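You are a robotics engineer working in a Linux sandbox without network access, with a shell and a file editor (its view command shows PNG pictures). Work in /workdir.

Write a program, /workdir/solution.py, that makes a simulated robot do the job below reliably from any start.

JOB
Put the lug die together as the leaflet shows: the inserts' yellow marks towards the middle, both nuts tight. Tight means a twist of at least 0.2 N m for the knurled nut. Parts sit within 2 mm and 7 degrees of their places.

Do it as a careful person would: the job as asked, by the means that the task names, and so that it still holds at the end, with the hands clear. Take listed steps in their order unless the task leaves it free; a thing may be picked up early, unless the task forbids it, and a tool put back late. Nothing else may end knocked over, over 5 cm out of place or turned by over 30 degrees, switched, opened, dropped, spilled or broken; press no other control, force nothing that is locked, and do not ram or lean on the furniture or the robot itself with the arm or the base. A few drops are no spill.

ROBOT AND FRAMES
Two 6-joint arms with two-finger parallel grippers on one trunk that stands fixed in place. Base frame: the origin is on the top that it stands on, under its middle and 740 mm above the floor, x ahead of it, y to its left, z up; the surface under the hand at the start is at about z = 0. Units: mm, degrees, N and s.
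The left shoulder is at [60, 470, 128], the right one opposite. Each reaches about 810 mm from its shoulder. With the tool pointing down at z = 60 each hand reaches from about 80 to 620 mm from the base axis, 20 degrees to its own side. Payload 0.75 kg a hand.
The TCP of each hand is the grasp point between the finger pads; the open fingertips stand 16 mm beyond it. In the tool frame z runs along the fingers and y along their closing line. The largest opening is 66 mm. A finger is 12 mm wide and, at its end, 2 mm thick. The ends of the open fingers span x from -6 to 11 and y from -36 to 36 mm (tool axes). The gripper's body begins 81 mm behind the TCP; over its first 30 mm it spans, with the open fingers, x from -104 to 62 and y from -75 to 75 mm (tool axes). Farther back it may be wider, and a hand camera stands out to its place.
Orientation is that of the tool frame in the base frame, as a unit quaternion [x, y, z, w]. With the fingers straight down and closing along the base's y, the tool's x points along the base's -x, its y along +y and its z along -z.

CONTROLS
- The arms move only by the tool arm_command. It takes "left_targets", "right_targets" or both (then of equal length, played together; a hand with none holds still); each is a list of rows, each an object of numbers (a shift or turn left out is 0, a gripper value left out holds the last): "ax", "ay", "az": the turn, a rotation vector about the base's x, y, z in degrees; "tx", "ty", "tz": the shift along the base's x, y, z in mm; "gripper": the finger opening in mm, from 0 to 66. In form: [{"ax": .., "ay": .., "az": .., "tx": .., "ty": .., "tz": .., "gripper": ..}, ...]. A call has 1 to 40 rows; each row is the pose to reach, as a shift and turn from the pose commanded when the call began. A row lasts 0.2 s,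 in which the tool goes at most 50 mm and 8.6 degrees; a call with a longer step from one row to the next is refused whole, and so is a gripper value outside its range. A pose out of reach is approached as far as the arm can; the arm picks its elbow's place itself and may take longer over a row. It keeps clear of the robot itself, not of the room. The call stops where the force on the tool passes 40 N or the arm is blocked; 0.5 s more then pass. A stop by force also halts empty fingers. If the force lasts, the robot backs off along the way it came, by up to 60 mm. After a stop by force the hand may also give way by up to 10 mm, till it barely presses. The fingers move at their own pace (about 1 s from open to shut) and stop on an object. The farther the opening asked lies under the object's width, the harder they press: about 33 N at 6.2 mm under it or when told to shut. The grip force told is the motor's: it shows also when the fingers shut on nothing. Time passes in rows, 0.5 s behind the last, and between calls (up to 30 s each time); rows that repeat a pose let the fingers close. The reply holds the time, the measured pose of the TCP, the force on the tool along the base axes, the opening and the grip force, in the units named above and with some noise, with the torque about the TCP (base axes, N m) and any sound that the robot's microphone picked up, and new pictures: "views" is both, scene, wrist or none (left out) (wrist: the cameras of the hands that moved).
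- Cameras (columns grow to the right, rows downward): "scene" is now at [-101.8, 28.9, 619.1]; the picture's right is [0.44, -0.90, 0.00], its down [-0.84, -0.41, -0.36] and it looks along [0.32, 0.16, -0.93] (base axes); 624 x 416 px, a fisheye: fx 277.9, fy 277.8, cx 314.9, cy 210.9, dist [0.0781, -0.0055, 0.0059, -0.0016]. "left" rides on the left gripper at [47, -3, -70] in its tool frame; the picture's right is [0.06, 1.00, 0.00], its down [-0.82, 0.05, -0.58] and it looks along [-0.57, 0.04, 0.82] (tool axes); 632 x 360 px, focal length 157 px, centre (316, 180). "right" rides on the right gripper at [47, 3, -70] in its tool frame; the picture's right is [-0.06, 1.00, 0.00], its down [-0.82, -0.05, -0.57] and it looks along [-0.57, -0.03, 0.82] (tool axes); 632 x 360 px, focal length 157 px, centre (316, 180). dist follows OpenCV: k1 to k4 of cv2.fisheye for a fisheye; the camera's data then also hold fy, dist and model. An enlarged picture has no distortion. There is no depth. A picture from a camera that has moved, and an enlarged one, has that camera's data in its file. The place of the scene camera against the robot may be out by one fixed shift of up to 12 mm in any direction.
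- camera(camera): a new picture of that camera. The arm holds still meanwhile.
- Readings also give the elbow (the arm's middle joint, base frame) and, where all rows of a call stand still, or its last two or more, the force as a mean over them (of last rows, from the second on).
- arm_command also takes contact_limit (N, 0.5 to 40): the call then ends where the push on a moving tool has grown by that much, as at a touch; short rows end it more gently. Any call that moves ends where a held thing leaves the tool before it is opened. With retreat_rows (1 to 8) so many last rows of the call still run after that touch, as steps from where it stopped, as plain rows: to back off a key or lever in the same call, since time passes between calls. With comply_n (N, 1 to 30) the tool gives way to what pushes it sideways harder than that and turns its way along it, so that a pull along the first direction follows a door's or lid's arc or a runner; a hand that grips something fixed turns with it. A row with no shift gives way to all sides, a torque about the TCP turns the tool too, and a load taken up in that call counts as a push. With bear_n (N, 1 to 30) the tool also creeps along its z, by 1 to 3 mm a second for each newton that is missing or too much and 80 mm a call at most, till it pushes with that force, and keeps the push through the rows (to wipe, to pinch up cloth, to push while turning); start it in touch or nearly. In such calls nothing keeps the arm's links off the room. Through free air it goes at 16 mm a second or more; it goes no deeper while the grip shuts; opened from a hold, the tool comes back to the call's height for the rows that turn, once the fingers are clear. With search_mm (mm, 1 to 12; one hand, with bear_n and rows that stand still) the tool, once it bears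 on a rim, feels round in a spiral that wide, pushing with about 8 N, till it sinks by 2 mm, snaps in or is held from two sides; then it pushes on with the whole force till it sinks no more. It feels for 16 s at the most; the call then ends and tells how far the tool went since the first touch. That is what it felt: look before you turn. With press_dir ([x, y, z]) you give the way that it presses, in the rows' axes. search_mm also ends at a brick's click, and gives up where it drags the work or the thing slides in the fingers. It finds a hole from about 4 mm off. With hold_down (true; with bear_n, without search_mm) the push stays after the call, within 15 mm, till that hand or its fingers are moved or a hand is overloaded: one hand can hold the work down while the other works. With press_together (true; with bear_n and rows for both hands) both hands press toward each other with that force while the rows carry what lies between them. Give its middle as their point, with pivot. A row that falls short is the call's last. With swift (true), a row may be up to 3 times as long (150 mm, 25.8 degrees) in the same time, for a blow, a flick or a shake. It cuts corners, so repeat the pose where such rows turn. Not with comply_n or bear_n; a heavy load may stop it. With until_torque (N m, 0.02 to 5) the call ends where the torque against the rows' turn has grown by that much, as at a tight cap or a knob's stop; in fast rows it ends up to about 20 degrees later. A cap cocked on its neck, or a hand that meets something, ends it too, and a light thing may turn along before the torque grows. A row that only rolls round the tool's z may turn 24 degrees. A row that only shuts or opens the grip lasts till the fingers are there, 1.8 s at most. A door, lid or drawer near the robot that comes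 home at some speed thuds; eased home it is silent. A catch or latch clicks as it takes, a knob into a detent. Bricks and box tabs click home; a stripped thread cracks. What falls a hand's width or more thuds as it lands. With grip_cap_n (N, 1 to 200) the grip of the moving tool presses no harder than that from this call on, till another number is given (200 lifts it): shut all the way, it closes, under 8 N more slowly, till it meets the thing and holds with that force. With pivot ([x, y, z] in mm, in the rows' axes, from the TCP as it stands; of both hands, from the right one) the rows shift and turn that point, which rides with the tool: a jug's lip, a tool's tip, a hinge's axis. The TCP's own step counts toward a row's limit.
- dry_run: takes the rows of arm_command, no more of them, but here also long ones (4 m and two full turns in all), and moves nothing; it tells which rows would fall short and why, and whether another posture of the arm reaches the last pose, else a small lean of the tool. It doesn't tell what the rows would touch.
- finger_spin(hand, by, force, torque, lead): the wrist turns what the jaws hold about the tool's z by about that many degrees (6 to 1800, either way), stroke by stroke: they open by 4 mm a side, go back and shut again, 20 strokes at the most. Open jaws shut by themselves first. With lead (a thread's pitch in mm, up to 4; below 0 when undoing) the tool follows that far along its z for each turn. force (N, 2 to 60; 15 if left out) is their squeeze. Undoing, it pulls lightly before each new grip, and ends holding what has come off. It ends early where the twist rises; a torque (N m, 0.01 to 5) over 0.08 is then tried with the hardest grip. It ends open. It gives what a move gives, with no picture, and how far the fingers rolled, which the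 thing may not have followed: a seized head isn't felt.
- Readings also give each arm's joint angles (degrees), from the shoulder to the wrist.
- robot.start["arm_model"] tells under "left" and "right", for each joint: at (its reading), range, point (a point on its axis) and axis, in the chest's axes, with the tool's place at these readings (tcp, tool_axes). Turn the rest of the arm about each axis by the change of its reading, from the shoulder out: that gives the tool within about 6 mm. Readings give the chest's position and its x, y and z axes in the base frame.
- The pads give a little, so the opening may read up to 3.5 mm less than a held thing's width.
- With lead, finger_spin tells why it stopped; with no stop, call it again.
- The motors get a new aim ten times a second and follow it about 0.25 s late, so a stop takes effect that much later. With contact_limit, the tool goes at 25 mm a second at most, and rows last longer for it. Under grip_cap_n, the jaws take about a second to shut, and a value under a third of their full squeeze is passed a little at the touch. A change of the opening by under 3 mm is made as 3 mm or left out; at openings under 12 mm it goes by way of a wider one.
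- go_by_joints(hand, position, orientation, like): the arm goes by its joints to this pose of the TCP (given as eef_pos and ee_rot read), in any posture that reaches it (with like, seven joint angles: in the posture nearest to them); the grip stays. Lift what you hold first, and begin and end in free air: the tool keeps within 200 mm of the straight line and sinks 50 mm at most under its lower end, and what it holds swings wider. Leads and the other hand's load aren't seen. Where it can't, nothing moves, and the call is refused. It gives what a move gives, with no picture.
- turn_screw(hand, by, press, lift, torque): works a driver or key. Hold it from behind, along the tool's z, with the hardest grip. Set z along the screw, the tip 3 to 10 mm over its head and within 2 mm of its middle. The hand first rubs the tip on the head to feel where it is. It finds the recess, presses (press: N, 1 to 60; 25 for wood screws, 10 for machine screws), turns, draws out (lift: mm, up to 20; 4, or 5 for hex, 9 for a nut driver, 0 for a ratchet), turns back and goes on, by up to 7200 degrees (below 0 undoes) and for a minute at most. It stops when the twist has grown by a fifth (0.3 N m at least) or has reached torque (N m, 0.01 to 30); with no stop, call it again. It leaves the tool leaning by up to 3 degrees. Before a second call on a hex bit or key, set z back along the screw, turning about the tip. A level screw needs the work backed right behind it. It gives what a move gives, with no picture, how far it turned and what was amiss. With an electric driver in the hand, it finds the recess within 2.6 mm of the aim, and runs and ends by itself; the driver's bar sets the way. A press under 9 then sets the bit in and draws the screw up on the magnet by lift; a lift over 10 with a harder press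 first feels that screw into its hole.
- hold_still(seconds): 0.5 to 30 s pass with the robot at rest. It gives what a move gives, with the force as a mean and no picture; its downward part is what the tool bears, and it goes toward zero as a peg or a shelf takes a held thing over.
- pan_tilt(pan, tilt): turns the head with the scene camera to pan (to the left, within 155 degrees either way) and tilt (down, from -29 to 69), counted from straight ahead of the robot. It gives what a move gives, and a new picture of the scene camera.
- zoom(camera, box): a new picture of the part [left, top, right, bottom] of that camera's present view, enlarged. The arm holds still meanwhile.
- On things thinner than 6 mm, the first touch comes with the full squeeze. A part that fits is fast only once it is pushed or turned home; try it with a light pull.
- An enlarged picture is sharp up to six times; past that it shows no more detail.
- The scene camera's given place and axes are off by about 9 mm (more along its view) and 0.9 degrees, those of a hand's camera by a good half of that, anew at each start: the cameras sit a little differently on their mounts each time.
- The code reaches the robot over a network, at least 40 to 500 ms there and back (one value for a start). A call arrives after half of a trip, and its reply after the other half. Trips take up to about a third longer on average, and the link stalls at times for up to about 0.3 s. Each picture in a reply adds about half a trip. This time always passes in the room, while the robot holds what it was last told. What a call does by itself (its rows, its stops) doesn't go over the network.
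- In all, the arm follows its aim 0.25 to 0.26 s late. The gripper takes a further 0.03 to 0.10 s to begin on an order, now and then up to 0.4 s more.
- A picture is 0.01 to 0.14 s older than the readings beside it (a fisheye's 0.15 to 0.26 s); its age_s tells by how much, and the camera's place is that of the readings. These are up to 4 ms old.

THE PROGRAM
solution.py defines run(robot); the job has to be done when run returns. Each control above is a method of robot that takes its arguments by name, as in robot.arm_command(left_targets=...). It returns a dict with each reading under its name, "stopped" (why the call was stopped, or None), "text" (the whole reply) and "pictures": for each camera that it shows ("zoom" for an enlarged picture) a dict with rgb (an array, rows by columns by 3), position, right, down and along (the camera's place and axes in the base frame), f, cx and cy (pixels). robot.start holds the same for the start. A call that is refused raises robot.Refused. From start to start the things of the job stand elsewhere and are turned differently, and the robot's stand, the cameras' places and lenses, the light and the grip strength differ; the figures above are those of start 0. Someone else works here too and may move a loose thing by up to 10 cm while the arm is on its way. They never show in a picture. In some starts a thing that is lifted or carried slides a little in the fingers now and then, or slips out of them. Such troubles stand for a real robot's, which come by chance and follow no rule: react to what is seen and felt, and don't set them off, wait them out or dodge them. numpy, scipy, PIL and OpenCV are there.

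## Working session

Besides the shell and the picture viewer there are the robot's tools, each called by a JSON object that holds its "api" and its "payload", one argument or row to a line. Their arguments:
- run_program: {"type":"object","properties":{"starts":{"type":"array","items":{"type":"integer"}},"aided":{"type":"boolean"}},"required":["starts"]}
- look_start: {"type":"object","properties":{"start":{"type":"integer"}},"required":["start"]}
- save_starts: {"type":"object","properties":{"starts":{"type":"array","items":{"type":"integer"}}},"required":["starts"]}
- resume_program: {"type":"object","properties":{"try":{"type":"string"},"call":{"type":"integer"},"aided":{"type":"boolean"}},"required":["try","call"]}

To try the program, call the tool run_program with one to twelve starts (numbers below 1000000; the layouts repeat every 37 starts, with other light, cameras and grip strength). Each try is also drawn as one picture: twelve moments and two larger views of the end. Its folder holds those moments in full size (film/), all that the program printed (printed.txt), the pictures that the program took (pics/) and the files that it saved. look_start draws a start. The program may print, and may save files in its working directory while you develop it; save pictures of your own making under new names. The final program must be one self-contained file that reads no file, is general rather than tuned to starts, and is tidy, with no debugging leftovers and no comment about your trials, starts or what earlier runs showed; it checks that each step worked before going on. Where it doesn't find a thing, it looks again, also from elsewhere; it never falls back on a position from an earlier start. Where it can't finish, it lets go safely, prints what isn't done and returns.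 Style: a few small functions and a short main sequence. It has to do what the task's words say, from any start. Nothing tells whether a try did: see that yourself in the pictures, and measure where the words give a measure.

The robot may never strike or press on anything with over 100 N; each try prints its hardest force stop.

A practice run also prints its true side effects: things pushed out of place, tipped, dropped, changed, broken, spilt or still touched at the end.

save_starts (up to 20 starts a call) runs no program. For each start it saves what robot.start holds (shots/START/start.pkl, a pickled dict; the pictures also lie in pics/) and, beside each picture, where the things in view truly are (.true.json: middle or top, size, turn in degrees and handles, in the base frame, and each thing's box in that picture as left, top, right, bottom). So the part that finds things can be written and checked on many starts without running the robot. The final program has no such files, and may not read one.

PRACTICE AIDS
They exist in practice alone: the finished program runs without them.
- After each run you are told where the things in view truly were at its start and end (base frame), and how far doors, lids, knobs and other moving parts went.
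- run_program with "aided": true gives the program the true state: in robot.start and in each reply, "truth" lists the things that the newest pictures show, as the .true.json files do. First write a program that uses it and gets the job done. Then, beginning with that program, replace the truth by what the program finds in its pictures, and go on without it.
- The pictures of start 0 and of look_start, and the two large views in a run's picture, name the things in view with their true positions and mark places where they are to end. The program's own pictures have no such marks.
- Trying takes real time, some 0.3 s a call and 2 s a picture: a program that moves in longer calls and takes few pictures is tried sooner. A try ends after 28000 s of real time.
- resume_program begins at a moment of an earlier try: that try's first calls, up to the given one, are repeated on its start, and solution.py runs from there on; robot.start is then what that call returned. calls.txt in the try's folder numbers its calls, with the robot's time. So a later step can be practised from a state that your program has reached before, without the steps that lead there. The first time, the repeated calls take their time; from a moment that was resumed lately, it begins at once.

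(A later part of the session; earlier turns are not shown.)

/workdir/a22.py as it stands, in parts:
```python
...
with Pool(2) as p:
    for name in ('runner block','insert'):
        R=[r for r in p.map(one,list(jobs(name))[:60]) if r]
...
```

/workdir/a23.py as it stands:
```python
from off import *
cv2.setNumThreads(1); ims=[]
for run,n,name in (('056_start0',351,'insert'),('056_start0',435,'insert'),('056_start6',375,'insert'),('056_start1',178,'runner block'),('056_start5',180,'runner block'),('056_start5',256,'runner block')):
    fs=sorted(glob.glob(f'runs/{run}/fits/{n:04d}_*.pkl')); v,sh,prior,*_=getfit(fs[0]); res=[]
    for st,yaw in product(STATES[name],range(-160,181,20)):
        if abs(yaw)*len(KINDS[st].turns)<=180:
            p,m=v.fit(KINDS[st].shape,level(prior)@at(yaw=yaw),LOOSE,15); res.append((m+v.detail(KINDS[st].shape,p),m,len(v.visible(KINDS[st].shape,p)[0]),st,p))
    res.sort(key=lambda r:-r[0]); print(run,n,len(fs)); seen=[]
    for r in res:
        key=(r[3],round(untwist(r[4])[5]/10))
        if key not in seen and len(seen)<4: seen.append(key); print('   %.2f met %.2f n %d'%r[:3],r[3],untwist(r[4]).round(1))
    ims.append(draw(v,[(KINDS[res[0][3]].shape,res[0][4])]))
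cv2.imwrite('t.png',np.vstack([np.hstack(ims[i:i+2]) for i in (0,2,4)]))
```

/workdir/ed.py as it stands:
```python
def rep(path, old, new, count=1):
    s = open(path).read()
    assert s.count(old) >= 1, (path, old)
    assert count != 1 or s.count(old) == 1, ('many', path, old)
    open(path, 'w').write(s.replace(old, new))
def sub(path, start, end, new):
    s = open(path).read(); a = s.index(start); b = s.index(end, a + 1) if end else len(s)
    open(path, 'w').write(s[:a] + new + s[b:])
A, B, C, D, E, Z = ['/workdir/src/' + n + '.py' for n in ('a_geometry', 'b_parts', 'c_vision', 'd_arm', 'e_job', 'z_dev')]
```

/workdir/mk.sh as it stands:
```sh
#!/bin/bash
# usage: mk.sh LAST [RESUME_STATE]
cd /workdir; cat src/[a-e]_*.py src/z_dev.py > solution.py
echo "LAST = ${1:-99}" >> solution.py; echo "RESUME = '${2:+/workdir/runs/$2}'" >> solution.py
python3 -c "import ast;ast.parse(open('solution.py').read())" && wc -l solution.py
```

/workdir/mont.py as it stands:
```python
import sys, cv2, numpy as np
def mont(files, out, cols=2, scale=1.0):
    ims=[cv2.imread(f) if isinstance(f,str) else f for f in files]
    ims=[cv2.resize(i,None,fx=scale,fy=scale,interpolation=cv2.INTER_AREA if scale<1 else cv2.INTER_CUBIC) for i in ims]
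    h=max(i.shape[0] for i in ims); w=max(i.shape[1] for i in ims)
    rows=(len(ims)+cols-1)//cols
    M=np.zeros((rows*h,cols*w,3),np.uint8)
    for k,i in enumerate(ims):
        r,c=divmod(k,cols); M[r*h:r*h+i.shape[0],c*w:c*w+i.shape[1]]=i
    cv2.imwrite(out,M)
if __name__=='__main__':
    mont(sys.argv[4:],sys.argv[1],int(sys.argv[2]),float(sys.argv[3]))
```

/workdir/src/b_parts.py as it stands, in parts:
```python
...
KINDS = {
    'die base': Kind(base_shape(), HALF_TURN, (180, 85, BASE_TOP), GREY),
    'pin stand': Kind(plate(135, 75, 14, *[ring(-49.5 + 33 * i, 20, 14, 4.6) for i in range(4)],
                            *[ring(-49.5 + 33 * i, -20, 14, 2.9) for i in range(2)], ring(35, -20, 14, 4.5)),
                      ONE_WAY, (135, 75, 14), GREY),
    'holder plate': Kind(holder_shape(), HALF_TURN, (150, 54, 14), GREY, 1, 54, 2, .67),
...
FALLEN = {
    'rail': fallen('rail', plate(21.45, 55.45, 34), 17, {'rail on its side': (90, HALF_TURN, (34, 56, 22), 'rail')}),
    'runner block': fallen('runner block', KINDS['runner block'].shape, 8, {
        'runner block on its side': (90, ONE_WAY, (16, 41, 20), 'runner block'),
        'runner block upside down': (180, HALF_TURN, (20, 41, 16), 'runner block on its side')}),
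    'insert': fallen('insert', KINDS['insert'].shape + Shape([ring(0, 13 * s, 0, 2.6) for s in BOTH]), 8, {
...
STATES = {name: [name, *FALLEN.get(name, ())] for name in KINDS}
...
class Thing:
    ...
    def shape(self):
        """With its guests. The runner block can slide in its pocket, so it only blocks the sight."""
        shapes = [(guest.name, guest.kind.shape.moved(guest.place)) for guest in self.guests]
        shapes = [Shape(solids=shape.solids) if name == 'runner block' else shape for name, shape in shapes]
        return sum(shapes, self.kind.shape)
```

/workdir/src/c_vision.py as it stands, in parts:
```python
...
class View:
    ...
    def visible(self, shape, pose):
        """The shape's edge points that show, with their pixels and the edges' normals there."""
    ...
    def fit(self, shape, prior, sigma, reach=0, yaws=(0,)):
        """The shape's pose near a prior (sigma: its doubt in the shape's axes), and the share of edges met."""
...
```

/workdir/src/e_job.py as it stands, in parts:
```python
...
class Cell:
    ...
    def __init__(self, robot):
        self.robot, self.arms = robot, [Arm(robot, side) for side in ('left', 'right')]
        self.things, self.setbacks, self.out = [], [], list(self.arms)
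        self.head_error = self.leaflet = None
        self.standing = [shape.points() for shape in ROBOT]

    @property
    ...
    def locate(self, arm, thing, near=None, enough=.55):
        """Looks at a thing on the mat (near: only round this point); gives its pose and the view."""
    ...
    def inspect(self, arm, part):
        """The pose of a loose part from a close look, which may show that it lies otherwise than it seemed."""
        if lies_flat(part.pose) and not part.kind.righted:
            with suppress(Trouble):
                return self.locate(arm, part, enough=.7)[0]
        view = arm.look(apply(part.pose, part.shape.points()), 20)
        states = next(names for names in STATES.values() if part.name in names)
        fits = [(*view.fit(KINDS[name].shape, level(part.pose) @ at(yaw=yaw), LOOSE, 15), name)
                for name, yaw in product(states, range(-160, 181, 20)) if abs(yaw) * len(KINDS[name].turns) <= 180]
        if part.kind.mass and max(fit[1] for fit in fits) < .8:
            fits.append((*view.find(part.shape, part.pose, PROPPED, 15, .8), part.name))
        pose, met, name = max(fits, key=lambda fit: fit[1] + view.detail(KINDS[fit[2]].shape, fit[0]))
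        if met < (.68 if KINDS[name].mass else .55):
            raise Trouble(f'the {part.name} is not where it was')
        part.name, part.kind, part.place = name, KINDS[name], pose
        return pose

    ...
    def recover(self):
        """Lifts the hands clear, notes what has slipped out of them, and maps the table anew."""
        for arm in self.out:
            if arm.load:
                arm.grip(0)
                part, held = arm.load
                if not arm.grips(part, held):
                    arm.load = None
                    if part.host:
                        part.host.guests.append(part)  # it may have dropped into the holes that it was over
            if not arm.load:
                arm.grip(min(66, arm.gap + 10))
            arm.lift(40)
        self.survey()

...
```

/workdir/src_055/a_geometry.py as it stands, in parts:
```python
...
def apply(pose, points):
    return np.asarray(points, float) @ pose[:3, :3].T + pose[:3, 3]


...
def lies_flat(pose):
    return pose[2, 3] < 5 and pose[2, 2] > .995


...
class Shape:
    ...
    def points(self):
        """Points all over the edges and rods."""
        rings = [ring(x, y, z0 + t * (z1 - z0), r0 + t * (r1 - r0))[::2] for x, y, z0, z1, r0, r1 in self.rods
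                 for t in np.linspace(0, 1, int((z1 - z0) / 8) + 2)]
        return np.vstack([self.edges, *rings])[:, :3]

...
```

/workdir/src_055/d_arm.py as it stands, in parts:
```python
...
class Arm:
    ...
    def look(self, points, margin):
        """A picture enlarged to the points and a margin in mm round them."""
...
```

```bash
cd /workdir && cat src/b_parts.py src/c_vision.py
```

```text
# ---------------------------------------------------------------- the parts

BOTH = (1, -1)
PIN_PLACES = [(26.5 * i, 13 * j) for i, j in product(BOTH, BOTH)]
BASE_TOP, POCKET = 17.0, 7.0
GREY, DARK, BRASS, BLUE = (.33, 1.1), (.2, .75), (1.3, 9), (-9, -.18)
ROUND, HALF_TURN, ONE_WAY = range(0, 360, 15), (0, 180), (0,)


@dataclass
class Kind:
    shape: Shape
    turns: tuple          # turns about z that leave it the same
    face: tuple = None    # length, width and height of the face by which it is found on the mat
    tone: tuple = None    # that face's range of log red/blue, counted from the mat's
    count: int = 1
    width: float = 0      # between the fingers
    tips: float = 0       # height of the fingertips over its underside when held
    mass: float = 0       # kg
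    righted: str = None   # for a fallen part: what it is once it has been turned a stage towards upright,
    stage: object = None  # and the pose of that one's frame in its own

    def span(self, grasp):
        """The width between the fingers, which may also close along its length."""
        return self.width if abs(grasp[1, 1]) > .5 else self.face[0]

    def opening(self, grasp=DOWN):
        return min(66., max(13., self.span(grasp) + 10.))

    @property
    def large(self):
        return bool(self.face) and self.face[0] >= 100

    @property
    def hover(self):
        """How far the hand rises from a grip for the fingertips to be well over the part."""
        return self.shape.points()[:, 2].max() - self.tips + 24

    def grasps(self, detour):
        """The ways to hold it, as (lean about the closing line, tool pose in its frame)."""
        spins = HALF_TURN if self.turns is ONE_WAY else ONE_WAY
        if detour and self.turns is not ROUND and self.face[0] < 50 and not self.righted:
            spins = range(0, 360, 90)
        ways = product((0, 15, -15, 30, -30), spins)
        if self.righted and not detour:
            half = untwist(self.stage)[4] / 2
            ways = [(half, 0), (-half, 180)]
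        for lean, spin in ways:
            lift = 5.5 * abs(np.sin(np.radians(lean))) * (self.tips > 0)
            yield lean, at(z=self.tips + lift, yaw=spin) @ frame(turn=(0, lean, 0)) @ DOWN @ at(-PAD, 0, -TIP)


def base_shape():
    uprights = [(s * x, s * y, top, r, tip) for s in BOTH for x, y, top, r, tip in
                ((63, 0, 86, 3.95, 3.1), (40.5, 0, 51, 2.9, 2.2), (63, 18, 25.5, 2.4, 1.45))]
    return plate(180, 85, BASE_TOP, *[ring(x, y, top, tip) for x, y, top, _, tip in uprights],
                 rods=[(x, y, BASE_TOP, top - 1.2, r, r) for x, y, top, r, _ in uprights])


def holder_shape():
    edges = [cuboid(150, 54, 14), loop(corners(14, 86, 43)), *[ring(63 * s, 0, 14, 4.4) for s in BOTH],
             *[ring(x, y, POCKET, 2.7) for x, y in PIN_PLACES]]
    return Shape(edges, [slab(150, 54, POCKET), block(43, 75, -27, 27, 0, 14), block(-75, -43, -27, 27, 0, 14),
                         block(-75, 75, 21.5, 27, 0, 14), block(-75, 75, -27, -21.5, 0, 14)])


def insert_shape():
    edges = [cuboid(31.65, 40.65, 16), ring(0, 13, 16, 2.6), ring(0, -13, 13, 2.6), ring(0, 4.4, 13, 2.85),
             loop(corners(16, 12, 29.6, 0, -3.8)), loop(corners(16, 6.2, 12.4, 11.8, 9.3), 1)]
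    return Shape(edges, [slab(32, 41, 13), block(6, 16, -20.5, 20.5, 0, 16), block(-16, -6, -20.5, 20.5, 0, 16)])


KINDS = {
    'die base': Kind(base_shape(), HALF_TURN, (180, 85, BASE_TOP), GREY),
    'pin stand': Kind(plate(135, 75, 14, *[ring(-49.5 + 33 * i, 20, 14, 4.6) for i in range(4)],
                            *[ring(-49.5 + 33 * i, -20, 14, 2.9) for i in range(2)], ring(35, -20, 14, 4.5)),
                      ONE_WAY, (135, 75, 14), GREY),
    'holder plate': Kind(holder_shape(), HALF_TURN, (150, 54, 14), GREY, 1, 54, 2, .67),
    'ejector plate': Kind(plate(99.75, 49.75, 10, *[ring(40.5 * s, 0, 10, 3.3) for s in BOTH],
                                *[ring(x, y, 10, 4.4) for x, y in PIN_PLACES]),
                          HALF_TURN, (100, 50, 10), BRASS, 1, 50, 1.5, .4),
    'washer rest': Kind(plate(100, 40, 4.7, rods=[(25 * s, 0, 4.7, 14, 5, 5) for s in BOTH]),
                        HALF_TURN, (100, 40, 4), GREY),
    'insert': Kind(insert_shape(), ONE_WAY, (32, 41, 16), (.33, 9), 2, 41, 9, .15),
    'rail': Kind(plate(21.45, 55.45, 34, ring(0, 0, 34, 4.4), *[ring(0, 18 * s, 34, 2.9) for s in BOTH]),
                 HALF_TURN, (22, 56, 34), DARK, 2, 56, 16, .3),
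    'runner block': Kind(plate(19.75, 40.75, 16, ring(0, 0, 16, 4.4)), HALF_TURN, (20, 41, 16), BRASS, 1, 41, 9, .1),
    'nut': Kind(turned((0, 12, 8, 8), (12, 22, 13.6, 13.6), rings=[(22, 13.85), (22, 4.3), (12, 13.85)]),
                ROUND, (27, 27, 22), BRASS, 2, 27, 11),
    'spring': Kind(turned((1, 22, 6, 6), rings=[(22.5, 6.1), (22.5, 3.6), (1, 6.1)]),
                   ROUND, (12, 12, 20), BLUE, 2, 12, 14.5),
    'sprue cone': Kind(turned(rings=[(30.6, 2)]), ROUND, (4, 4, 30), (.3, 1.1), 1, 12, 11),
    'ejector pin': Kind(turned((.5, 7, 3.95, 3.95), (7, 50, 2, 2), rings=[(7, 3.95), (.5, 3.95), (51, 1.35)]),
                        ROUND, width=4, tips=24),
    'core pin': Kind(turned((1, 5, 2.3, 2.3), (18, 23, 2.3, 2.3), rings=[(24, 1.7), (.8, 2.3)]), ROUND, width=5, tips=15),
    'washer': Kind(turned((0, 2, 8.95, 8.95), rings=[(2, 8.95), (2, 4.5)]), ROUND, width=17.5, tips=-4),
}


def fallen(name, shape, middle, states):
    """Kinds for a part tipped over about its y and gripped at middle on its z, from (tilt, turns, face, next state)."""
    kinds, poses = {}, {name: at()}
    for state, (tilt, turns, face, righted) in states.items():
        pose = frame(turn=(0, tilt, 0)) @ at(z=-middle)
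        height = -apply(pose, shape.points())[:, 2].min()
        poses[state] = pose = raised(pose, height)
        kinds[state] = replace(KINDS[name], shape=Tipped(shape, pose), turns=turns, face=face, count=0,
                               tips=max(1.5, height - 6.5), righted=righted, stage=pose @ inv(poses[righted]))
    return kinds


FALLEN = {
    'rail': fallen('rail', plate(21.45, 55.45, 34), 17, {'rail on its side': (90, HALF_TURN, (34, 56, 22), 'rail')}),
    'runner block': fallen('runner block', KINDS['runner block'].shape, 8, {
        'runner block on its side': (90, ONE_WAY, (16, 41, 20), 'runner block'),
        'runner block upside down': (180, HALF_TURN, (20, 41, 16), 'runner block on its side')}),
    'insert': fallen('insert', KINDS['insert'].shape + Shape([ring(0, 13 * s, 0, 2.6) for s in BOTH]), 8, {
        'insert on its side': (90, ONE_WAY, (16, 41, 32), 'insert'),
        'insert on its other side': (-90, ONE_WAY, (16, 41, 32), 'insert'),
        'insert upside down': (180, HALF_TURN, (32, 41, 16), 'insert on its side')}),
    'spring': fallen('spring', turned((1, 22, 6, 6), rings=[(22.5, 6.1), (.5, 6.1)]), 11.5, {
        'spring on its side': (90, HALF_TURN, (23, 12, 8), 'spring')}),
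    'nut': fallen('nut', KINDS['nut'].shape + turned(rings=[(0, 8), (0, 4.3)]), 17, {
        'nut aslant': (65, ONE_WAY, (26, 18, 14), 'nut'),
        'nut on its side': (90, ONE_WAY, (26, 18, 14), 'nut'),
        'nut upside down': (180, ROUND, (27, 27, 10), 'nut on its side')}),
}
STATES = {name: [name, *FALLEN.get(name, ())] for name in KINDS}
KINDS.update(state for states in FALLEN.values() for state in states.items())
STOCK = {
    'pin stand': [('ejector pin', at(-49.5 + 33 * i, 20, 6)) for i in range(4)]
    + [('core pin', at(-49.5 + 33 * i, -20, 5)) for i in range(2)],
    'washer rest': [('washer', at(25 * s, 0, 14)) for s in BOTH],
}
LEAFLET = Shape([line((.51 * z, -210, z), (.51 * z, 210, z), 8) for z in range(0, 266, 12)])
LEAFLET_RIM = Shape([loop([(0, -210, 0), (0, 210, 0), (135, 210, 265), (135, -210, 265)], 4)])
POLE_FOOT = Shape([ring(6, 0, 4, 53.5)])
POLE = POLE_FOOT + Shape([ring(6, 0, 45, 50), *[ring(6 - .2 * z, 0, z, 28) for z in range(50, 400, 12)]])
OCTAGON = [110 * np.array([np.cos(a), np.sin(a), 0]) for a in np.radians(np.arange(22.5, 360, 45))]
ARM_FOOT = [Shape([loop([corner + (0, 0, z) for corner in OCTAGON], 8) for z in (0, 8)]),
            Shape([ring(0, 0, z, 80)[::3] for z in range(30, 190, 15)]),
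            Shape([loop(corners(z, 150, 120, -135), 15) for z in (0, 35, 70)])]
KEEP_OUT = Shape([ring(0, 0, z, np.interp(z, (30, 150), (130, 80)))[::4] for z in range(0, 190, 15)])  # round an arm's foot
WALL = Shape([line((0, -600, z), (0, 600, z), 20) for z in range(60, 330, 20)])
LEFT_WALL, BEHIND_LEAFLET = 572, 195  # the bench stands in a corner
ROBOT = [POLE, *[piece.moved(at(60, 470 * s)) for piece in ARM_FOOT for s in BOTH]]


class Thing:
    """A part on the mat, or in a host, in whose frame its place is then given."""

    def __init__(self, name, place, host=None):
        self.name, self.kind, self.place, self.host = name, KINDS[name], place, host
        self.guests = [Thing(guest, pose, self) for guest, pose in STOCK.get(name, ())]

    @property
    def pose(self):
        return self.host.pose @ self.place if self.host else self.place

    @property
    def shape(self):
        """With its guests. The runner block can slide in its pocket, so it only blocks the sight."""
        shapes = [(guest.name, guest.kind.shape.moved(guest.place)) for guest in self.guests]
        shapes = [Shape(solids=shape.solids) if name == 'runner block' else shape for name, shape in shapes]
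        return sum(shapes, self.kind.shape)


# ---------------------------------------------------------------- fitting shapes to pictures

def camera_pose(picture):
    pose = frame(picture['position'])
    u, _, v = np.linalg.svd(np.c_[picture['right'], picture['down'], picture['along']])
    pose[:3, :3] = u @ v
    return pose


class View:
    """A pinhole picture, its camera's pose, and the (shape, pose) pairs that may block the sight."""

    def __init__(self, picture, pose, blockers=()):
        self.rgb, self.f, self.pose, self.blockers = picture['rgb'], picture['f'], pose, list(blockers)
        self.centre = np.array([picture['cx'], picture['cy']]) - .5
        self.gradients = {}

    def project(self, points):
        local = apply(inv(self.pose), points)
        return local[..., :2] / np.maximum(local[..., 2:], 1e-3) * self.f + self.centre

    def ground(self, pixel, z):
        ray = self.pose[:3, :3] @ np.r_[(pixel - self.centre) / self.f, 1]
        return self.pose[:3, 3] + ray * (z - self.pose[2, 3]) / ray[2]

    def contrast(self, pixels, normals, blur):
        """Edge strength across each normal, at a row of pixels for each."""
        if blur not in self.gradients:
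            image = cv2.GaussianBlur(np.log(self.rgb.astype('f4') + 30), (0, 0), blur)
            self.gradients[blur] = [cv2.Sobel(image, cv2.CV_32F, *order, scale=2500 * blur).astype('i2')
                                    for order in ((1, 0), (0, 1))]
        gx, gy = (cv2.remap(g, pixels.astype('f4'), None, cv2.INTER_LINEAR) for g in self.gradients[blur])
        nx, ny = normals.T.astype('f4')[..., None, None] / 500
        return np.maximum(norm(gx * nx + gy * ny, axis=2) - .7 * norm(gx * ny - gy * nx, axis=2), 0)

    def visible(self, shape, pose):
        """The shape's edge points that show, with their pixels and the edges' normals there."""
        eye = self.pose[:3, 3]
        edges = shape.outline(apply(inv(pose), eye))
        pixels = self.project(apply(pose, edges[:, :3]))
        keep = ((pixels > 3) & (pixels < np.array(self.rgb.shape[1::-1]) - 4)).all(1)
        for other, place in [(shape, pose), *self.blockers]:
            keep[keep] = ~other.hides(apply(inv(place) @ pose, edges[keep, :3]), apply(inv(place), eye))
        edges, pixels = edges[keep], pixels[keep]
        along = self.project(apply(pose, edges[:, :3] + .1 * edges[:, 3:])) - pixels
        return edges[:, :3], pixels, along[:, ::-1] * (1, -1) / (norm(along, axis=1, keepdims=True) + 1e-9)

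    def detail(self, shape, pose):
        """A bonus by which a fit that explains a face's holes beats one that takes the face for plain."""
        return .3 * np.log1p(len(self.visible(shape, pose)[0]))

    def nearest_edges(self, pixels, normals, reach):
        """For each pixel, the offset along its normal to an edge of the picture, and a weight."""
        t = np.linspace(-reach, reach, 2 * int(min(reach * 1.5, 20)) + 1)
        g = self.contrast(pixels[:, None] + t[:, None] * normals[:, None], normals, 1.0 if reach < 7 else 1.5)
        peak = (g[:, 1:-1] >= g[:, :-2]) & (g[:, 1:-1] > g[:, 2:])
        k = np.argmax(peak * g[:, 1:-1] / (g[:, 1:-1] + 2.5) * np.exp(-1.5 * (t[1:-1] / reach) ** 2), 1)
        i = np.arange(len(k))
        a, b, c = g[i, k], g[i, k + 1], g[i, k + 2]
        offset = t[k + 1] + (t[1] - t[0]) * np.clip((a - c) / np.minimum(2 * (a - 2 * b + c), -1e-6), -.5, .5)
        return offset, peak[i, k] * np.clip((b - .4) / 2, 0, 1)

    def sweep(self, shape, pose, reach, yaws=(0,)):
        """Slides the shape in its plane by up to reach mm; gives the pose that meets most edges."""
        scale = self.f / apply(inv(self.pose), pose[:3, 3])[2]
        blur = max(1.5, round(reach * scale / 16))
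        steps = np.arange(-reach, reach + .01, blur / scale)
        slides = np.array([(x, y, 0) for x, y in product(steps, steps) if np.hypot(x, y) <= reach])
        best, found = -1, pose
        for guess in (pose @ at(yaw=yaw) for yaw in yaws):
            points, _, normals = self.visible(shape, guess)
            if len(points) < 5:
                continue
            thin = slice(None, None, max(1, len(points) // 150))
            g = self.contrast(self.project(apply(guess, points[thin, None] + slides)), normals[thin], blur)
            score = (g / (g + 2.5)).mean(0) * (1 - .15 * (norm(slides, axis=1) / reach) ** 2)
            if score.max() > best:
                best, found = score.max(), guess @ at(*slides[score.argmax()])
        return found

    def fit(self, shape, prior, sigma, reach=0, yaws=(0,)):
        """The shape's pose near a prior (sigma: its doubt in the shape's axes), and the share of edges met."""
        pose = self.sweep(shape, prior, reach, yaws) if reach else prior
        belief = np.diag(1 / np.square(sigma))
        grain = max(1, self.f / norm(pose[:3, 3] - self.pose[:3, 3]) / 4.5)
        for span in np.array([12, 8, 6, 4, 3, 3]) * grain:
            points, pixels, normals = self.visible(shape, pose)
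            if len(points) < 5:
                return prior, 0.0
            offset, weight = self.nearest_edges(pixels, normals, span)
            slope = np.stack([((self.project(apply(pose @ twist(d * .01), points)) - pixels) * normals).sum(1) * 100
                              for d in np.eye(6)], 1)
            pull, step = belief @ untwist(inv(pose) @ prior), np.zeros(6)
            for scale in (span / 2, span / 3, span / 4, span / 4):
                w = weight / (1 + ((offset - slope @ step) / max(scale, .8 * grain)) ** 2) / max(2.5, span / 2 / grain) ** 2
                step = np.linalg.solve(slope.T @ (slope * w[:, None]) + belief, slope.T @ (w * offset) + pull)
            pose = pose @ twist(step)
        return pose, np.mean(weight * (np.abs(offset - slope @ step) < 1.5 * grain))

    def find(self, shape, prior, sigma, reach, enough):
        """Fits from guesses scattered round the prior until enough of the edges are met."""
        scatter, best = np.random.default_rng(0), (prior, 0.0)
        for attempt in range(12):
            guess = prior @ twist(scatter.normal(size=6) * sigma * .5 * (attempt > 0))
            pose, _ = self.fit(shape, guess, sigma, reach, np.linspace(-.6, .6, 3) * sigma[5])
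            best = max(best, self.fit(shape, pose, sigma, 3), key=lambda fit: fit[1])
            if best[1] > enough:
                break
        return best


# ---------------------------------------------------------------- mapping the table with the head camera

MAP_SCALE, MAP_FAR, MAP_NEAR, MAP_SIDE, MAT_NEAR = 1.5, 660, -120, 500, -80
ON_MAT, NEAR_MAT, PROPPED = (20, 20, .05, .02, .02, 10), (20, 20, 20, 1, 1, 10), (15, 15, 12, 10, 10, 8)


def fisheye_pixel(picture, point):
    local = apply(inv(camera_pose(picture)), point)
    angle = np.arctan2(norm(local[:2]), local[2])
    angle *= 1 + sum(k * angle ** (2 * i + 2) for i, k in enumerate(picture['dist']))
    return np.array([picture['cx'], picture['cy']]) + picture['f'] * angle * local[:2] / norm(local[:2])


def photograph_table(robot, pan):
    """A map of the mat from enlarged pictures of the head camera."""
    whole = robot.pan_tilt(pan=pan, tilt=64)['pictures']['scene']
    tiles, size = [], np.array(whole['rgb'].shape[1::-1])
    for x, y in product((20, 230, 480), (-340, -110, 110, 350)):
        u, v = np.clip(fisheye_pixel(whole, (x, y, 0)), 53, size - 53).astype(int).tolist()
        tiles.append(robot.zoom(camera='scene', box=[u - 53, v - 53, u + 53, v + 53])['pictures']['zoom'])
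    return from_above([View(tile, camera_pose(tile)) for tile in tiles])


def from_above(tiles):
    """Views from one place, joined into one that looks straight down."""
    x, y, z = tiles[0].pose[:3, 3]
    rgb = np.zeros((int((MAP_FAR - MAP_NEAR) * MAP_SCALE), int(2 * MAP_SIDE * MAP_SCALE), 3), 'u1')
    view = View(dict(rgb=rgb, f=z * MAP_SCALE, cx=(MAP_SIDE - y) * MAP_SCALE, cy=(MAP_FAR - x) * MAP_SCALE),
                at(x, y, z, 90) @ DOWN)
    square = corners(0, z / 2, z / 2, x + z / 2, y)
    for tile in tiles:
        warp = cv2.getPerspectiveTransform(tile.project(square).astype('f4'), view.project(square).astype('f4'))
        cv2.warpPerspective(tile.rgb, warp, rgb.shape[1::-1], rgb, cv2.INTER_LINEAR, cv2.BORDER_TRANSPARENT)
    return view


def warmth_of(view):
    """Log of red over blue, counted from the mat's."""
    logs = np.log(cv2.GaussianBlur(view.rgb.astype('f4'), (0, 0), 1) + 8)
    shown = cv2.erode(cv2.dilate(view.rgb.max(2), np.ones((15, 15), 'u1')), np.ones((27, 27), 'u1')) > 0
    warmth = logs[..., 0] - logs[..., 2]
    return (warmth - np.median(warmth[shown][::31])) * shown


def blank(warmth, view, shape, pose, margin=2):
    hull = cv2.convexHull(np.clip(view.project(apply(pose, shape.points())), -9999, 9999).astype('i4'))
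    cv2.fillConvexPoly(warmth, hull, 0)
    cv2.polylines(warmth, [hull], True, 0, int(2 * margin * MAP_SCALE))


def find_leaflet(view):
    """The pose of the leaflet's foot: the near side of the one patch that is wider than any part."""
    wide = cv2.morphologyEx((warmth_of(view) > .3).astype('u1'), cv2.MORPH_OPEN, np.ones((160, 160), 'u1'))
    wide[view.project((200, 0, 0))[1].astype(int):] = 0
    hull = cv2.approxPolyDP(cv2.convexHull(cv2.findNonZero(wide)), 8, True)[:, 0] if wide.any() else []
    points = [view.ground(pixel, 0) for pixel in hull]
    sides = [sorted((points[i - 1], b), key=lambda p: p[1]) for i, b in enumerate(points) if norm(points[i - 1] - b) > 300]
    if not sides:
        raise Trouble('the leaflet is not in sight')
    a, b = min(sides, key=lambda side: side[0][0] + side[1][0])
    guess = at(*(a + b) / 2, np.degrees(np.arctan2(a[0] - b[0], b[1] - a[1])))
    return level(view.fit(LEAFLET_RIM, guess, (20, 60, .05, .02, .02, 5), 70, range(-4, 5, 2))[0])


def warmth_on_mat(view, leaflet):
    """The warmth picture of the mat alone, without the leaflet and the robot, which has nothing blue on it."""
    warmth = warmth_of(view)
    blue = np.minimum(warmth, 0)
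    wall = cv2.morphologyEx((warmth > .3).astype('u1'), cv2.MORPH_OPEN, np.ones((1, 400), 'u1'))
    warmth[wall > 0] = 0
    for shape in ROBOT:
        blank(warmth, view, shape, at(), 5)
    warmth = np.where(blue < 0, blue, warmth)
    blank(warmth, view, LEAFLET, leaflet, 6)
    warmth[int(view.project((MAT_NEAR, 0, 0))[1]):] = 0
    return warmth


def likely_places(view, warmth, kind):
    """Poses, best first, at which a patch of the kind's size and colour shows."""
    length, width, z = kind.face
    shrink = int(np.clip(width / 8, 1, 4))
    scale = view.f / (view.pose[2, 3] - z) / shrink
    patch = cv2.resize(((warmth > kind.tone[0]) & (warmth < kind.tone[1])).astype('f4'), None,
                       fx=1 / shrink, fy=1 / shrink, interpolation=cv2.INTER_AREA)
    half = int((np.hypot(length, width) / 2 + 6 + length / 25) * scale)
    v, u = np.mgrid[-half:half + 1, -half:half + 1] / scale
    best, yaws = np.zeros_like(patch), np.zeros(patch.shape, 'u1')
    for yaw in (0,) if kind.turns is ROUND else range(0, 180, 6):
        cos, sin = np.cos(np.radians(yaw)), np.sin(np.radians(yaw))
        out = np.hypot(u, v) - width / 2 if kind.turns is ROUND else np.maximum(
            np.abs(v * cos + u * sin) - length / 2, np.abs(u * cos - v * sin) - width / 2)
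        inside, around = out < 0, np.abs(out - 3.5 - length / 25) < 2
        score = cv2.filter2D(patch, -1, (inside / inside.sum() - around / around.sum()).astype('f4'))
        yaws[score > best] = yaw
        best = np.maximum(best, score)
    for _ in range(kind.count + 4):
        _, score, _, (u, v) = cv2.minMaxLoc(best)
        if score < .5:
            return
        yield at(*view.ground((np.array([u, v]) + .5) * shrink - .5, z)[:2], 0, yaws[v, u]), score
        cv2.circle(best, (u, v), int(max(width, 14) * .8 * scale), 0, -1)


def candidates(view, warmth, name, doubt):
    """Things of this kind that the view may show, each with its merit."""
    kind = KINDS[name]
    yaws = (0,) if kind.turns is ROUND else (-4, -2, 0, 2, 4)
    flips = range(0, 360, 15 if max(kind.face) < 30 else 180) if kind.turns is ONE_WAY else (0,)
    for (guess, score), flip in product(likely_places(view, warmth, kind), flips):
        pose, met = view.fit(kind.shape, guess @ at(yaw=flip), doubt, 3 + kind.face[0] / 10 + 3 * bool(kind.righted), yaws)
        if score + met > 1.42 and met > .55:
            yield score + met - .12 * bool(kind.righted or doubt is PROPPED), Thing(name, pose)


def find_parts(view, warmth, name, count, doubt=ON_MAT):
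    """Up to count parts of this kind, upright, fallen or propped; they are blanked out of the warmth picture."""
    fits, found = [fit for state in STATES[name] for fit in candidates(view, warmth, state, doubt)], []
    if KINDS[name].mass and doubt is ON_MAT:
        fits += [fit for fit in candidates(view, warmth, name, PROPPED) if not lies_flat(fit[1].pose)]
    for _, thing in sorted(fits, key=lambda fit: -fit[0]):
        apart = all(norm(thing.pose[:3, 3] - other.pose[:3, 3]) > max(thing.kind.face[1], 10) for other in found)
        if apart and len(found) < count:
            found.append(thing)
            blank(warmth, view, thing.shape, thing.pose)
    return found


def head_camera_error(view):
    """The correction that puts the large parts flat on the mat and the pole's foot at the origin."""
    warmth = warmth_on_mat(view, find_leaflet(view))
    spots = np.array([thing.pose[:3, 3] for name, kind in KINDS.items() if kind.large
                      for thing in find_parts(view, warmth, name, 1, NEAR_MAT)])
    if len(spots) < 3:
        raise Trouble('the large parts are not in sight')
    rows = np.r_[np.c_[spots[:, :2], np.ones(len(spots))], np.diag([80, 80, .1])]
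    slope_x, slope_y, height = np.linalg.lstsq(rows, np.r_[spots[:, 2], 0, 0, 0], rcond=None)[0]
    flatten = frame((0, 0, -height), np.degrees([-slope_y, slope_x, 0]))
    foot, met = view.fit(POLE_FOOT, inv(flatten), ON_MAT, 30)
    return frame(-apply(flatten, foot[:3, 3]) * (1, 1, 0) * (met > .4)) @ flatten


def follow_die(view, warmth, die):
    """Finds the partly built die again, near where it was."""
    fits = []
    for reach, yaws in ((4, (0,)), (110, range(-24, 25, 4))):
        pose, _ = view.fit(die.shape, die.pose, ON_MAT, reach, yaws)
        fits.append(view.fit(die.shape, pose, ON_MAT, 8, (-2, 0, 2)))
    pose, met = max(fits, key=lambda fit: fit[1])
    if met < .33:
        raise Trouble('the die is not in sight')
    die.place = level(pose)
    blank(warmth, view, die.shape, die.pose)
    return die


def read_table(view, leaflet, wanted, die=None):
    """The things on the mat; wanted tells how many of each kind to look for."""
    warmth = warmth_on_mat(view, leaflet)
    things = [follow_die(view, warmth, die)] if die else []
    for name, count in wanted.items():
        things += find_parts(view, warmth, name, count) if count > 0 else []
    return things
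```

```bash
cd /workdir && cat > e11.py <<'EOF'
from ed import *
rep(C, "return .3 * np.log1p(len(self.visible(shape, pose)[0]))", "return .18 * np.log1p(len(self.visible(shape, pose)[0]))")
rep(E, """        if lies_flat(part.pose) and not part.kind.righted:
            with suppress(Trouble):
                return self.locate(arm, part, enough=.7)[0]
        view = arm.look(apply(part.pose, part.shape.points()), 20)
        states = next(names for names in STATES.values() if part.name in names)
""", """        states = next(names for names in STATES.values() if part.name in names)
        if part.kind.righted:
            self.upset.update(states)
        if lies_flat(part.pose) and part.name not in self.upset:
            with suppress(Trouble):
                return self.locate(arm, part, enough=.7)[0]
        view = arm.look(apply(part.pose, part.shape.points()), 20)
""")
rep(E, """        if part.kind.mass and max(fit[1] for fit in fits) < .8:
""", """        if part.kind.mass and not part.kind.righted and max(fit[1] for fit in fits) < .8:
""")
rep(E, "if met < (.68 if KINDS[name].mass else .55):", "if met < (.68 if KINDS[name].mass and not KINDS[name].righted else .55):")
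rep(E, """        self.head_error = self.leaflet = None
""", """        self.head_error = self.leaflet = None
        self.upset = set()  # names of parts that have fallen, and so may lie any way up
""")
rep(E, """                    arm.load = None
                    if part.host:
""", """                    arm.load = None
                    self.upset.update({part.name} & set(FALLEN))
                    if part.host:
""")
EOF
python3 e11.py && ./mk.sh 0 && cat off.py | head -30 && time python3 a23.py
```

```text
1794 solution.py
import sys,time,pickle,glob,os
for f in sorted(glob.glob('/workdir/src/[a-e]_*.py')): exec(open(f).read())
from mont import mont
np.set_printoptions(precision=2,suppress=True,linewidth=200)
def mk(d):
    s=Shape(); s.__dict__.update(d); return s
def getfit(f):
    n,ff,c,pose,bl,sh,prior,sigma,reach,yaws,out,met=pickle.load(open(f,'rb'))
    v=View(dict(rgb=cv2.imread(os.path.dirname(f)+f'/{n:04d}.png')[...,::-1].copy(),f=ff,cx=c[0]+.5,cy=c[1]+.5),pose,[(mk(b),p) for b,p in bl])
    return v,mk(sh),prior,sigma,reach,yaws,out,met,n
def draw(view, items, scale=1):
    im = cv2.resize(view.rgb[..., ::-1].copy(),None,fx=scale,fy=scale,interpolation=cv2.INTER_CUBIC)
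    for k, (shape, T) in enumerate(items):
        for p in view.visible(shape, T)[1]: cv2.circle(im, tuple(np.round(((p+.5)*scale-.5) * 8).astype(int).tolist()), 4, [(255, 0, 255), (0, 255, 0)][k%2], -1, cv2.LINE_AA, 3)
    return im
class FakeRobot:
    def __init__(s,start): s.start=start
def start_of(run):
    return pickle.load(open(f'/workdir/shots/{int(run.split("start")[1])}/start.pkl','rb'))
def load_state(path):
    class Up(pickle.Unpickler):
        def persistent_load(s, p): return KINDS[p[1]] if p[0] == 'kind' else globals()[p[1]]
    cell, seats, k, start, n = Up(open(path, 'rb')).load(); cell.robot = FakeRobot(start)
    if 'fixtures' in cell.__dict__:
        f=cell.__dict__.pop('fixtures'); a=sum(len(s.points()) for s in ROBOT[1:])+len(POLE.points())+4*30; b=len(LEAFLET.points()); w=len(WALL.points())
        cell.standing=[s.points() for s in ROBOT]+[f[-2*w-b:-2*w],f[-2*w:-w],f[-w:]]
    cell.__dict__.setdefault('setbacks', [])
    for a in cell.arms: a.robot = cell.robot; a.keep_out = apply(level(frame(a.pivots[0])), KEEP_OUT.points())
    return cell, seats, k, n
def trace(run, a, b, side, point=(PAD,0,TIP)):
056_start0 351 7
   1.58 met 0.72 n 114 insert on its other side [199.1 205.   -0.4   0.    0.   14.8]
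   1.56 met 0.71 n 114 insert on its side [ 199.1  205.    -0.3   -0.1    0.1 -165.2]
   1.55 met 0.63 n 167 insert on its other side [209.  208.4  -0.1   0.3  -0.  166.1]
   1.53 met 0.58 n 197 insert on its other side [ 199.2  205.     0.1    0.5    0.1 -165.4]
056_start0 435 16
   1.67 met 0.72 n 197 insert on its side [159.4  58.3  -1.    0.   -0.2  60.5]
   1.53 met 0.58 n 197 insert on its other side [ 159.4   58.2   -0.5    0.4    0.1 -119.7]
   1.53 met 0.67 n 114 insert on its other side [159.4  58.2  -1.1  -0.1   0.   60.9]
   1.51 met 0.65 n 114 insert on its side [ 159.4   58.2   -1.1   -0.    -0.1 -119.2]
056_start6 375 26
   1.57 met 0.72 n 114 insert on its other side [ 365.5 -122.1   -0.5    0.    -0.1 -110.3]
   1.56 met 0.70 n 114 insert on its side [ 365.5 -122.1   -0.5   -0.1   -0.    69.7]
   1.41 met 0.46 n 197 insert on its other side [ 365.5 -122.3    0.4   -0.     0.    69.6]
   1.38 met 0.42 n 197 insert on its side [ 365.5 -122.3    0.3   -0.    -0.  -110.3]
056_start1 178 3
   1.61 met 0.85 n 67 runner block on its side [291.5 252.1   1.4   0.   -0.1  52.9]
   1.59 met 0.74 n 111 runner block on its side [ 291.7  252.4    1.1    0.2    0.  -127.2]
   1.35 met 0.59 n 67 runner block upside down [293.  254.    0.9  -0.   -0.   52.7]
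   1.25 met 0.45 n 84 runner block on its side [289.8 251.    0.9  -0.   -0.   64.5]
056_start5 180 2
   1.68 met 0.92 n 68 runner block on its side [223.8 212.7   0.5  -0.   -0.   22.8]
   1.61 met 0.76 n 110 runner block on its side [ 223.8  212.7    0.4   -0.    -0.  -157.2]
   1.25 met 0.48 n 68 runner block upside down [225.6 213.4  -0.2  -0.    0.   22.8]
   1.24 met 0.47 n 71 runner block on its side [240.1 206.2   0.1   0.    0.  -66.2]
056_start5 256 4
   1.68 met 0.91 n 68 runner block upside down [154.7 243.5   0.4   0.   -0.   29.8]
   1.60 met 0.75 n 112 runner block [154.7 243.5   0.6   0.   -0.   29.8]
   1.40 met 0.56 n 110 runner block on its side [ 153.1  242.6   -2.6    0.2    0.1 -150.3]
   1.34 met 0.58 n 68 runner block on its side [155.4 244.3  -0.5  -0.    0.1  29.7]
real	0m6.988s
user	0m6.562s
sys	0m0.368s
```

```bash
cd /workdir && sed -i "s/for name in ('runner block','insert'):/for name in ('runner block','insert','rail','nut','spring'):/" a22.py && time python3 a22.py
```

```text
44
033_start75/f runner block 0.91 +0.49 +0.00
037_start75/f runner block 0.91 +0.50 -0.00
033_start51/f runner block 0.92 +0.42 +0.01
033_start52/f runner block 0.90 +0.52 +0.01
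033_start55/f runner block 0.92 +0.45 +0.01
037_start53/f runner block 0.91 +0.55 +0.01
037_start87/f runner block 0.91 +0.53 +0.01
049_start132/ runner block 0.91 +0.44 +0.01
033_start50/f runner block 0.91 +0.50 +0.02
033_start84/f runner block 0.92 +0.51 +0.02
049_start135/ runner block 0.91 +0.44 +0.03
54
033_start54/f insert 0.78 +0.22 +0.49 +0.21 +0.03
033_start53/f insert 0.87 +0.25 +0.06 +0.08 +0.12
033_start81/f insert 0.84 +0.29 +0.57 +0.43 +0.07
037_start74/f insert 0.71 +0.22 +0.46 +0.40 +0.10
039_start20/f insert 0.87 +0.30 +0.13 +0.10 +0.16
039_start20/f insert 0.89 +0.30 +0.16 +0.16 +0.12
037_start50/f insert 0.75 +0.24 +0.53 +0.57 +0.18
033_start51/f insert 0.77 +0.26 +0.53 +0.60 +0.19
033_start55/f insert 0.75 +0.26 +0.55 +0.57 +0.20
033_start81/f insert 0.81 +0.28 +0.43 +0.45 +0.20
039_start120/ insert 0.76 +0.28 +0.56 +0.56 +0.25
56
039_start117/ rail 0.75 +0.34
037_start51/f rail 0.73 +0.35
033_start51/f rail 0.76 +0.38
033_start81/f rail 0.78 +0.38
039_start120/ rail 0.75 +0.39
033_start55/f rail 0.83 +0.44
033_start48/f rail 0.77 +0.45
033_start84/f rail 0.91 +0.47
039_start22/f rail 0.82 +0.47
033_start50/f rail 0.84 +0.48
037_start75/f rail 0.90 +0.57
57
033_start51/f nut 0.81 +0.40 +0.39 +0.60
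049_start117/ nut 0.88 +0.59 +0.44 +0.62
049_start131/ nut 0.86 +0.57 +0.54 +0.44
033_start54/f nut 0.88 +0.57 +0.45 +0.57
037_start51/f nut 0.85 +0.46 +0.45 +0.58
037_start75/f nut 0.84 +0.45 +0.48 +0.60
033_start55/f nut 0.85 +0.53 +0.46 +0.63
039_start22/f nut 0.88 +0.59 +0.53 +0.46
033_start75/f nut 0.85 +0.47 +0.51 +0.60
037_start51/f nut 0.90 +0.57 +0.62 +0.47
049_start117/ nut 0.91 +0.58 +0.64 +0.52
56
039_start24/f spring 0.69 +0.33
033_start81/f spring 0.88 +0.44
033_start50/f spring 0.92 +0.47
037_start76/f spring 0.89 +0.48
039_start120/ spring 0.81 +0.49
033_start82/f spring 0.88 +0.50
037_start50/f spring 0.95 +0.50
037_start75/f spring 0.91 +0.50
037_start55/f spring 0.90 +0.52
033_start51/f spring 0.90 +0.53
037_start74/f spring 0.95 +0.59
real	0m40.460s
user	1m8.521s
sys	0m2.732s
```

```bash
cd /workdir && sed -i 's/return .18 \* np.log1p/return .23 * np.log1p/' src/c_vision.py && cat x15.py && ./mk.sh 0 && cat x15.py >> solution.py
```

```text
def truth_of(word):
    truth = getattr(R, 'truth', []); truth = truth.get('things', []) if isinstance(truth, dict) else truth
    return [(t.get('centre'), t.get('yaw'), t.get('tilt')) for t in truth if word in str(t.get('name'))]
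def report(cell, name):
    cell.survey(); P('  now', [(t.name, untwist(t.pose)[[0, 1, 5]].round().tolist()) for t in cell.things if t.name in STATES[name]], truth_of(name))
def tip(cell, base, old, new, rng):
    import dataclasses
    P_ = lambda s: getattr(KINDS[s].shape, 'pose', at())
    change = P_(old) @ inv(P_(new)); best = []
    grasps = [(0, at(z=max(5.5, P_(old)[2, 3] + 8 * P_(old)[2, 2] - 2.6), yaw=spin) @ frame(turn=(0, s * 45, 0)) @ DOWN @ at(-PAD, 0, -TIP)) for s in BOTH for spin in (0, 180)]
    grasps = [g for g in grasps if (inv(g[1]) @ change)[2, 2] < -.66]
    for part in cell.named(old):
        kind = part.kind; part.kind = dataclasses.replace(kind, turns=ONE_WAY); part.kind.grasps = lambda detour: grasps
        best.append((cell.plan(part, part.pose), part)); part.kind = kind
    (_, arm, *how), part = min(best, key=lambda b: b[0][0])
    cell.pick(arm, part, *how)
    arm.load = Thing(new, at()), arm.load[1] @ change; part = arm.load[0]; clear = cell.clearance_test(part)
    cell.free_spots = lambda *a: (s for s in (at(rng.uniform(150, 430), rng.uniform(-280, 280), 0, rng.uniform(0, 360)) for _ in range(3000)) if clear(s))
    try: cell.put_down(arm)
    finally: del cell.free_spots
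    P('LAID', new); report(cell, base)
def fake_put(cell, arm, seat, turn):
    P('  READY', arm.load[0].name); cell.check_hold(arm); cell.put_down(arm); part = cell.things[-1]; part.done = True
    P('  believed', untwist(part.pose)[[0, 1, 5]]); report(cell, seat.name)
wrap(Cell, 'put_down', lambda o, n, c, arm, *a: P('  put', c.things[-1].name, untwist(c.things[-1].pose)[[0, 1, 5]]))
wrap(Cell, 'inspect', lambda o, n, c, arm, part: P('  INSPECT', part.name, untwist(o).round(1), truth_of(part.name.split()[0])))
wrap(Cell, 'look_again', None, lambda c, part: P('LOOK AGAIN', part.name))
TRIES = 4
def experiment(R):
    start = int(os.getcwd().split('start')[-1]); cell = Cell(R); cell.attempt(cell.survey); seats = leaflet_steps(); rng = np.random.default_rng(start)
    def step(*a):
        try: cell.attempt(*a); return True
        except Exception: P(traceback.format_exc()[-300:])
    for arm in cell.arms: cell.attempt(cell.calibrate, arm)
    Cell.put_in = fake_put
    side = 'insert on its other side' if start % 4 == 2 else 'insert on its side'
    for base, chain, seat in (('runner block', ['runner block', 'runner block on its side', 'runner block upside down'], seats[10]), ('insert', ['insert', side, 'insert upside down'], seats[11])):
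        for old, new in list(zip(chain, chain[1:]))[:1 + start % 2]: step(tip, cell, base, old, new, rng)
        named = cell.named
        if base == 'insert':
            others = [t.pose[:2, 3] for t in named('insert')]; STATES_ = STATES['insert']
            cell.named = lambda name: [t for t in named(name) if name != 'insert' or all(norm(t.pose[:2, 3] - o) > 12 for o in others)]
            STATES['insert'] = STATES_
            fetch = Cell.fetch
            def only(name, pose):
                hidden = [t for t in cell.things if t.name == 'insert' and any(norm(t.pose[:2, 3] - o) <= 12 for o in others)]
                for t in hidden: t.name = 'hidden'
                try: fetch(cell, name, pose)
                finally:
                    for t in hidden: t.name = 'insert'
            cell.fetch = only
        P('RESULT', base, step(cell.bring, seat))
    step(cell.leave)
1794 solution.py
```

{"api": "run_program", "payload": {
  "starts": [9,10],
  "aided": true
}}

```text
start 9: the program ran to its end; ended at 1226 s after 713 calls; force stops 0; side effects: none; picture: runs/057_start9/film.png
truly, at the start (base frame, mm): die base middle [214.0, 0.0, 43.0], turned -83.0 degrees; spacer rail middle [175.0, 185.0, 17.0], turned 154.0 degrees; spacer rail middle [97.0, 163.0, 17.0], turned 51.0 degrees; ejector plate middle [333.0, 155.0, 5.0], turned 81.0 degrees; ejector pin middle [272.0, -261.0, 32.0], turned -121.0 degrees; ejector pin middle [255.0, -290.0, 32.0], turned -121.0 degrees; ejector pin middle [238.0, -318.0, 32.0], turned -121.0 degrees; ejector pin middle [221.0, -347.0, 32.0], turned -121.0 degrees; return spring middle [185.0, -182.0, 12.0], turned 171.0 degrees; return spring middle [466.0, -296.0, 12.0], turned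 162.0 degrees; holder plate middle [349.0, -23.0, 7.0], turned -109.0 degrees; runner block middle [364.0, 328.0, 8.0], turned 73.0 degrees; cavity insert middle [255.0, 161.0, 8.0], turned -14.0 degrees; cavity insert middle [538.0, 314.0, 8.0], turned 168.0 degrees; core pin middle [221.0, -269.0, 17.0], turned -121.0 degrees; sprue cone middle [182.0, -129.0, 15.0], turned -62.0 degrees
truly, at the end (base frame, mm): die base middle [214.0, 0.0, 43.0], turned -83.0 degrees; spacer rail middle [175.0, 185.0, 17.0], turned 154.0 degrees; spacer rail middle [97.0, 163.0, 17.0], turned 51.0 degrees; ejector plate middle [333.0, 155.0, 5.0], turned 81.0 degrees; ejector pin middle [272.0, -261.0, 32.0], turned -121.0 degrees; ejector pin middle [255.0, -290.0, 32.0], turned -121.0 degrees; ejector pin middle [238.0, -318.0, 32.0], turned -121.0 degrees; ejector pin middle [221.0, -347.0, 32.0], turned -121.0 degrees; return spring middle [185.0, -182.0, 12.0], turned 171.0 degrees; holder plate middle [349.0, -23.0, 7.0], turned -109.0 degrees; runner block middle [84.0, 1.0, 8.0], turned -180.0 degrees; cavity insert middle [255.0, 161.0, 8.0], turned -14.0 degrees; cavity insert middle [538.0, 314.0, 8.0], turned 168.0 degrees; core pin middle [238.0, -241.0, 17.0], turned -121.0 degrees; core pin middle [221.0, -269.0, 17.0], turned -121.0 degrees; sprue cone middle [182.0, -129.0, 15.0], turned -62.0 degrees
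Trying again: 'NoneType' object has no attribute 'side'
Trying again: 'NoneType' object has no attribute 'side'
Trying again: 'NoneType' object has no attribute 'side'
Trying again: min() iterable argument is empty
Trying again: min() iterable argument is empty
Trying again: min() iterable argument is empty
Trying again: no insert is in sight
Trying again: no insert is in sight
Trying again: no insert is in sight

start 10: the program ran to its end; ended at 713 s after 437 calls; force stops 0; side effects: none; picture: runs/057_start10/film.png
truly, at the start (base frame, mm): die base middle [290.0, -24.0, 43.0], turned -92.0 degrees; spacer rail middle [21.0, 211.0, 17.0], turned 26.0 degrees; spacer rail middle [361.0, 322.0, 17.0], turned -9.0 degrees; ejector plate middle [464.0, 359.0, 5.0], turned 164.0 degrees; ejector pin middle [278.0, -178.0, 32.0], turned -102.0 degrees; ejector pin middle [271.0, -210.0, 32.0], turned -102.0 degrees; ejector pin middle [264.0, -242.0, 32.0], turned -102.0 degrees; ejector pin middle [257.0, -274.0, 32.0], turned -102.0 degrees; return spring middle [278.0, -388.0, 12.0], turned 118.0 degrees; return spring middle [404.0, -184.0, 12.0], turned 104.0 degrees; holder plate middle [411.0, -34.0, 7.0], turned -106.0 degrees; runner block middle [270.0, 116.0, 8.0], turned 29.0 degrees; cavity insert middle [425.0, 188.0, 8.0], turned -80.0 degrees; cavity insert middle [358.0, 178.0, 8.0], turned 32.0 degrees; core pin middle [239.0, -169.0, 17.0], turned -102.0 degrees; core pin middle [232.0, -201.0, 17.0], turned -102.0 degrees
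truly, at the end (base frame, mm): die base middle [290.0, -24.0, 43.0], turned -92.0 degrees; spacer rail middle [21.0, 211.0, 17.0], turned 26.0 degrees; spacer rail middle [361.0, 322.0, 17.0], turned -9.0 degrees; ejector plate middle [464.0, 359.0, 5.0], turned 164.0 degrees; ejector pin middle [278.0, -178.0, 32.0], turned -102.0 degrees; ejector pin middle [271.0, -210.0, 32.0], turned -102.0 degrees; ejector pin middle [264.0, -242.0, 32.0], turned -102.0 degrees; ejector pin middle [257.0, -274.0, 32.0], turned -102.0 degrees; return spring middle [278.0, -388.0, 12.0], turned 118.0 degrees; return spring middle [404.0, -184.0, 12.0], turned 104.0 degrees; holder plate middle [411.0, -34.0, 7.0], turned -106.0 degrees; runner block middle [85.0, -2.0, 8.0], turned 179.0 degrees; cavity insert middle [425.0, 188.0, 8.0], turned -80.0 degrees; cavity insert middle [129.0, -1.0, 8.0], turned -1.0 degrees; core pin middle [239.0, -169.0, 17.0], turned -102.0 degrees; core pin middle [232.0, -201.0, 17.0], turned -102.0 degrees
```

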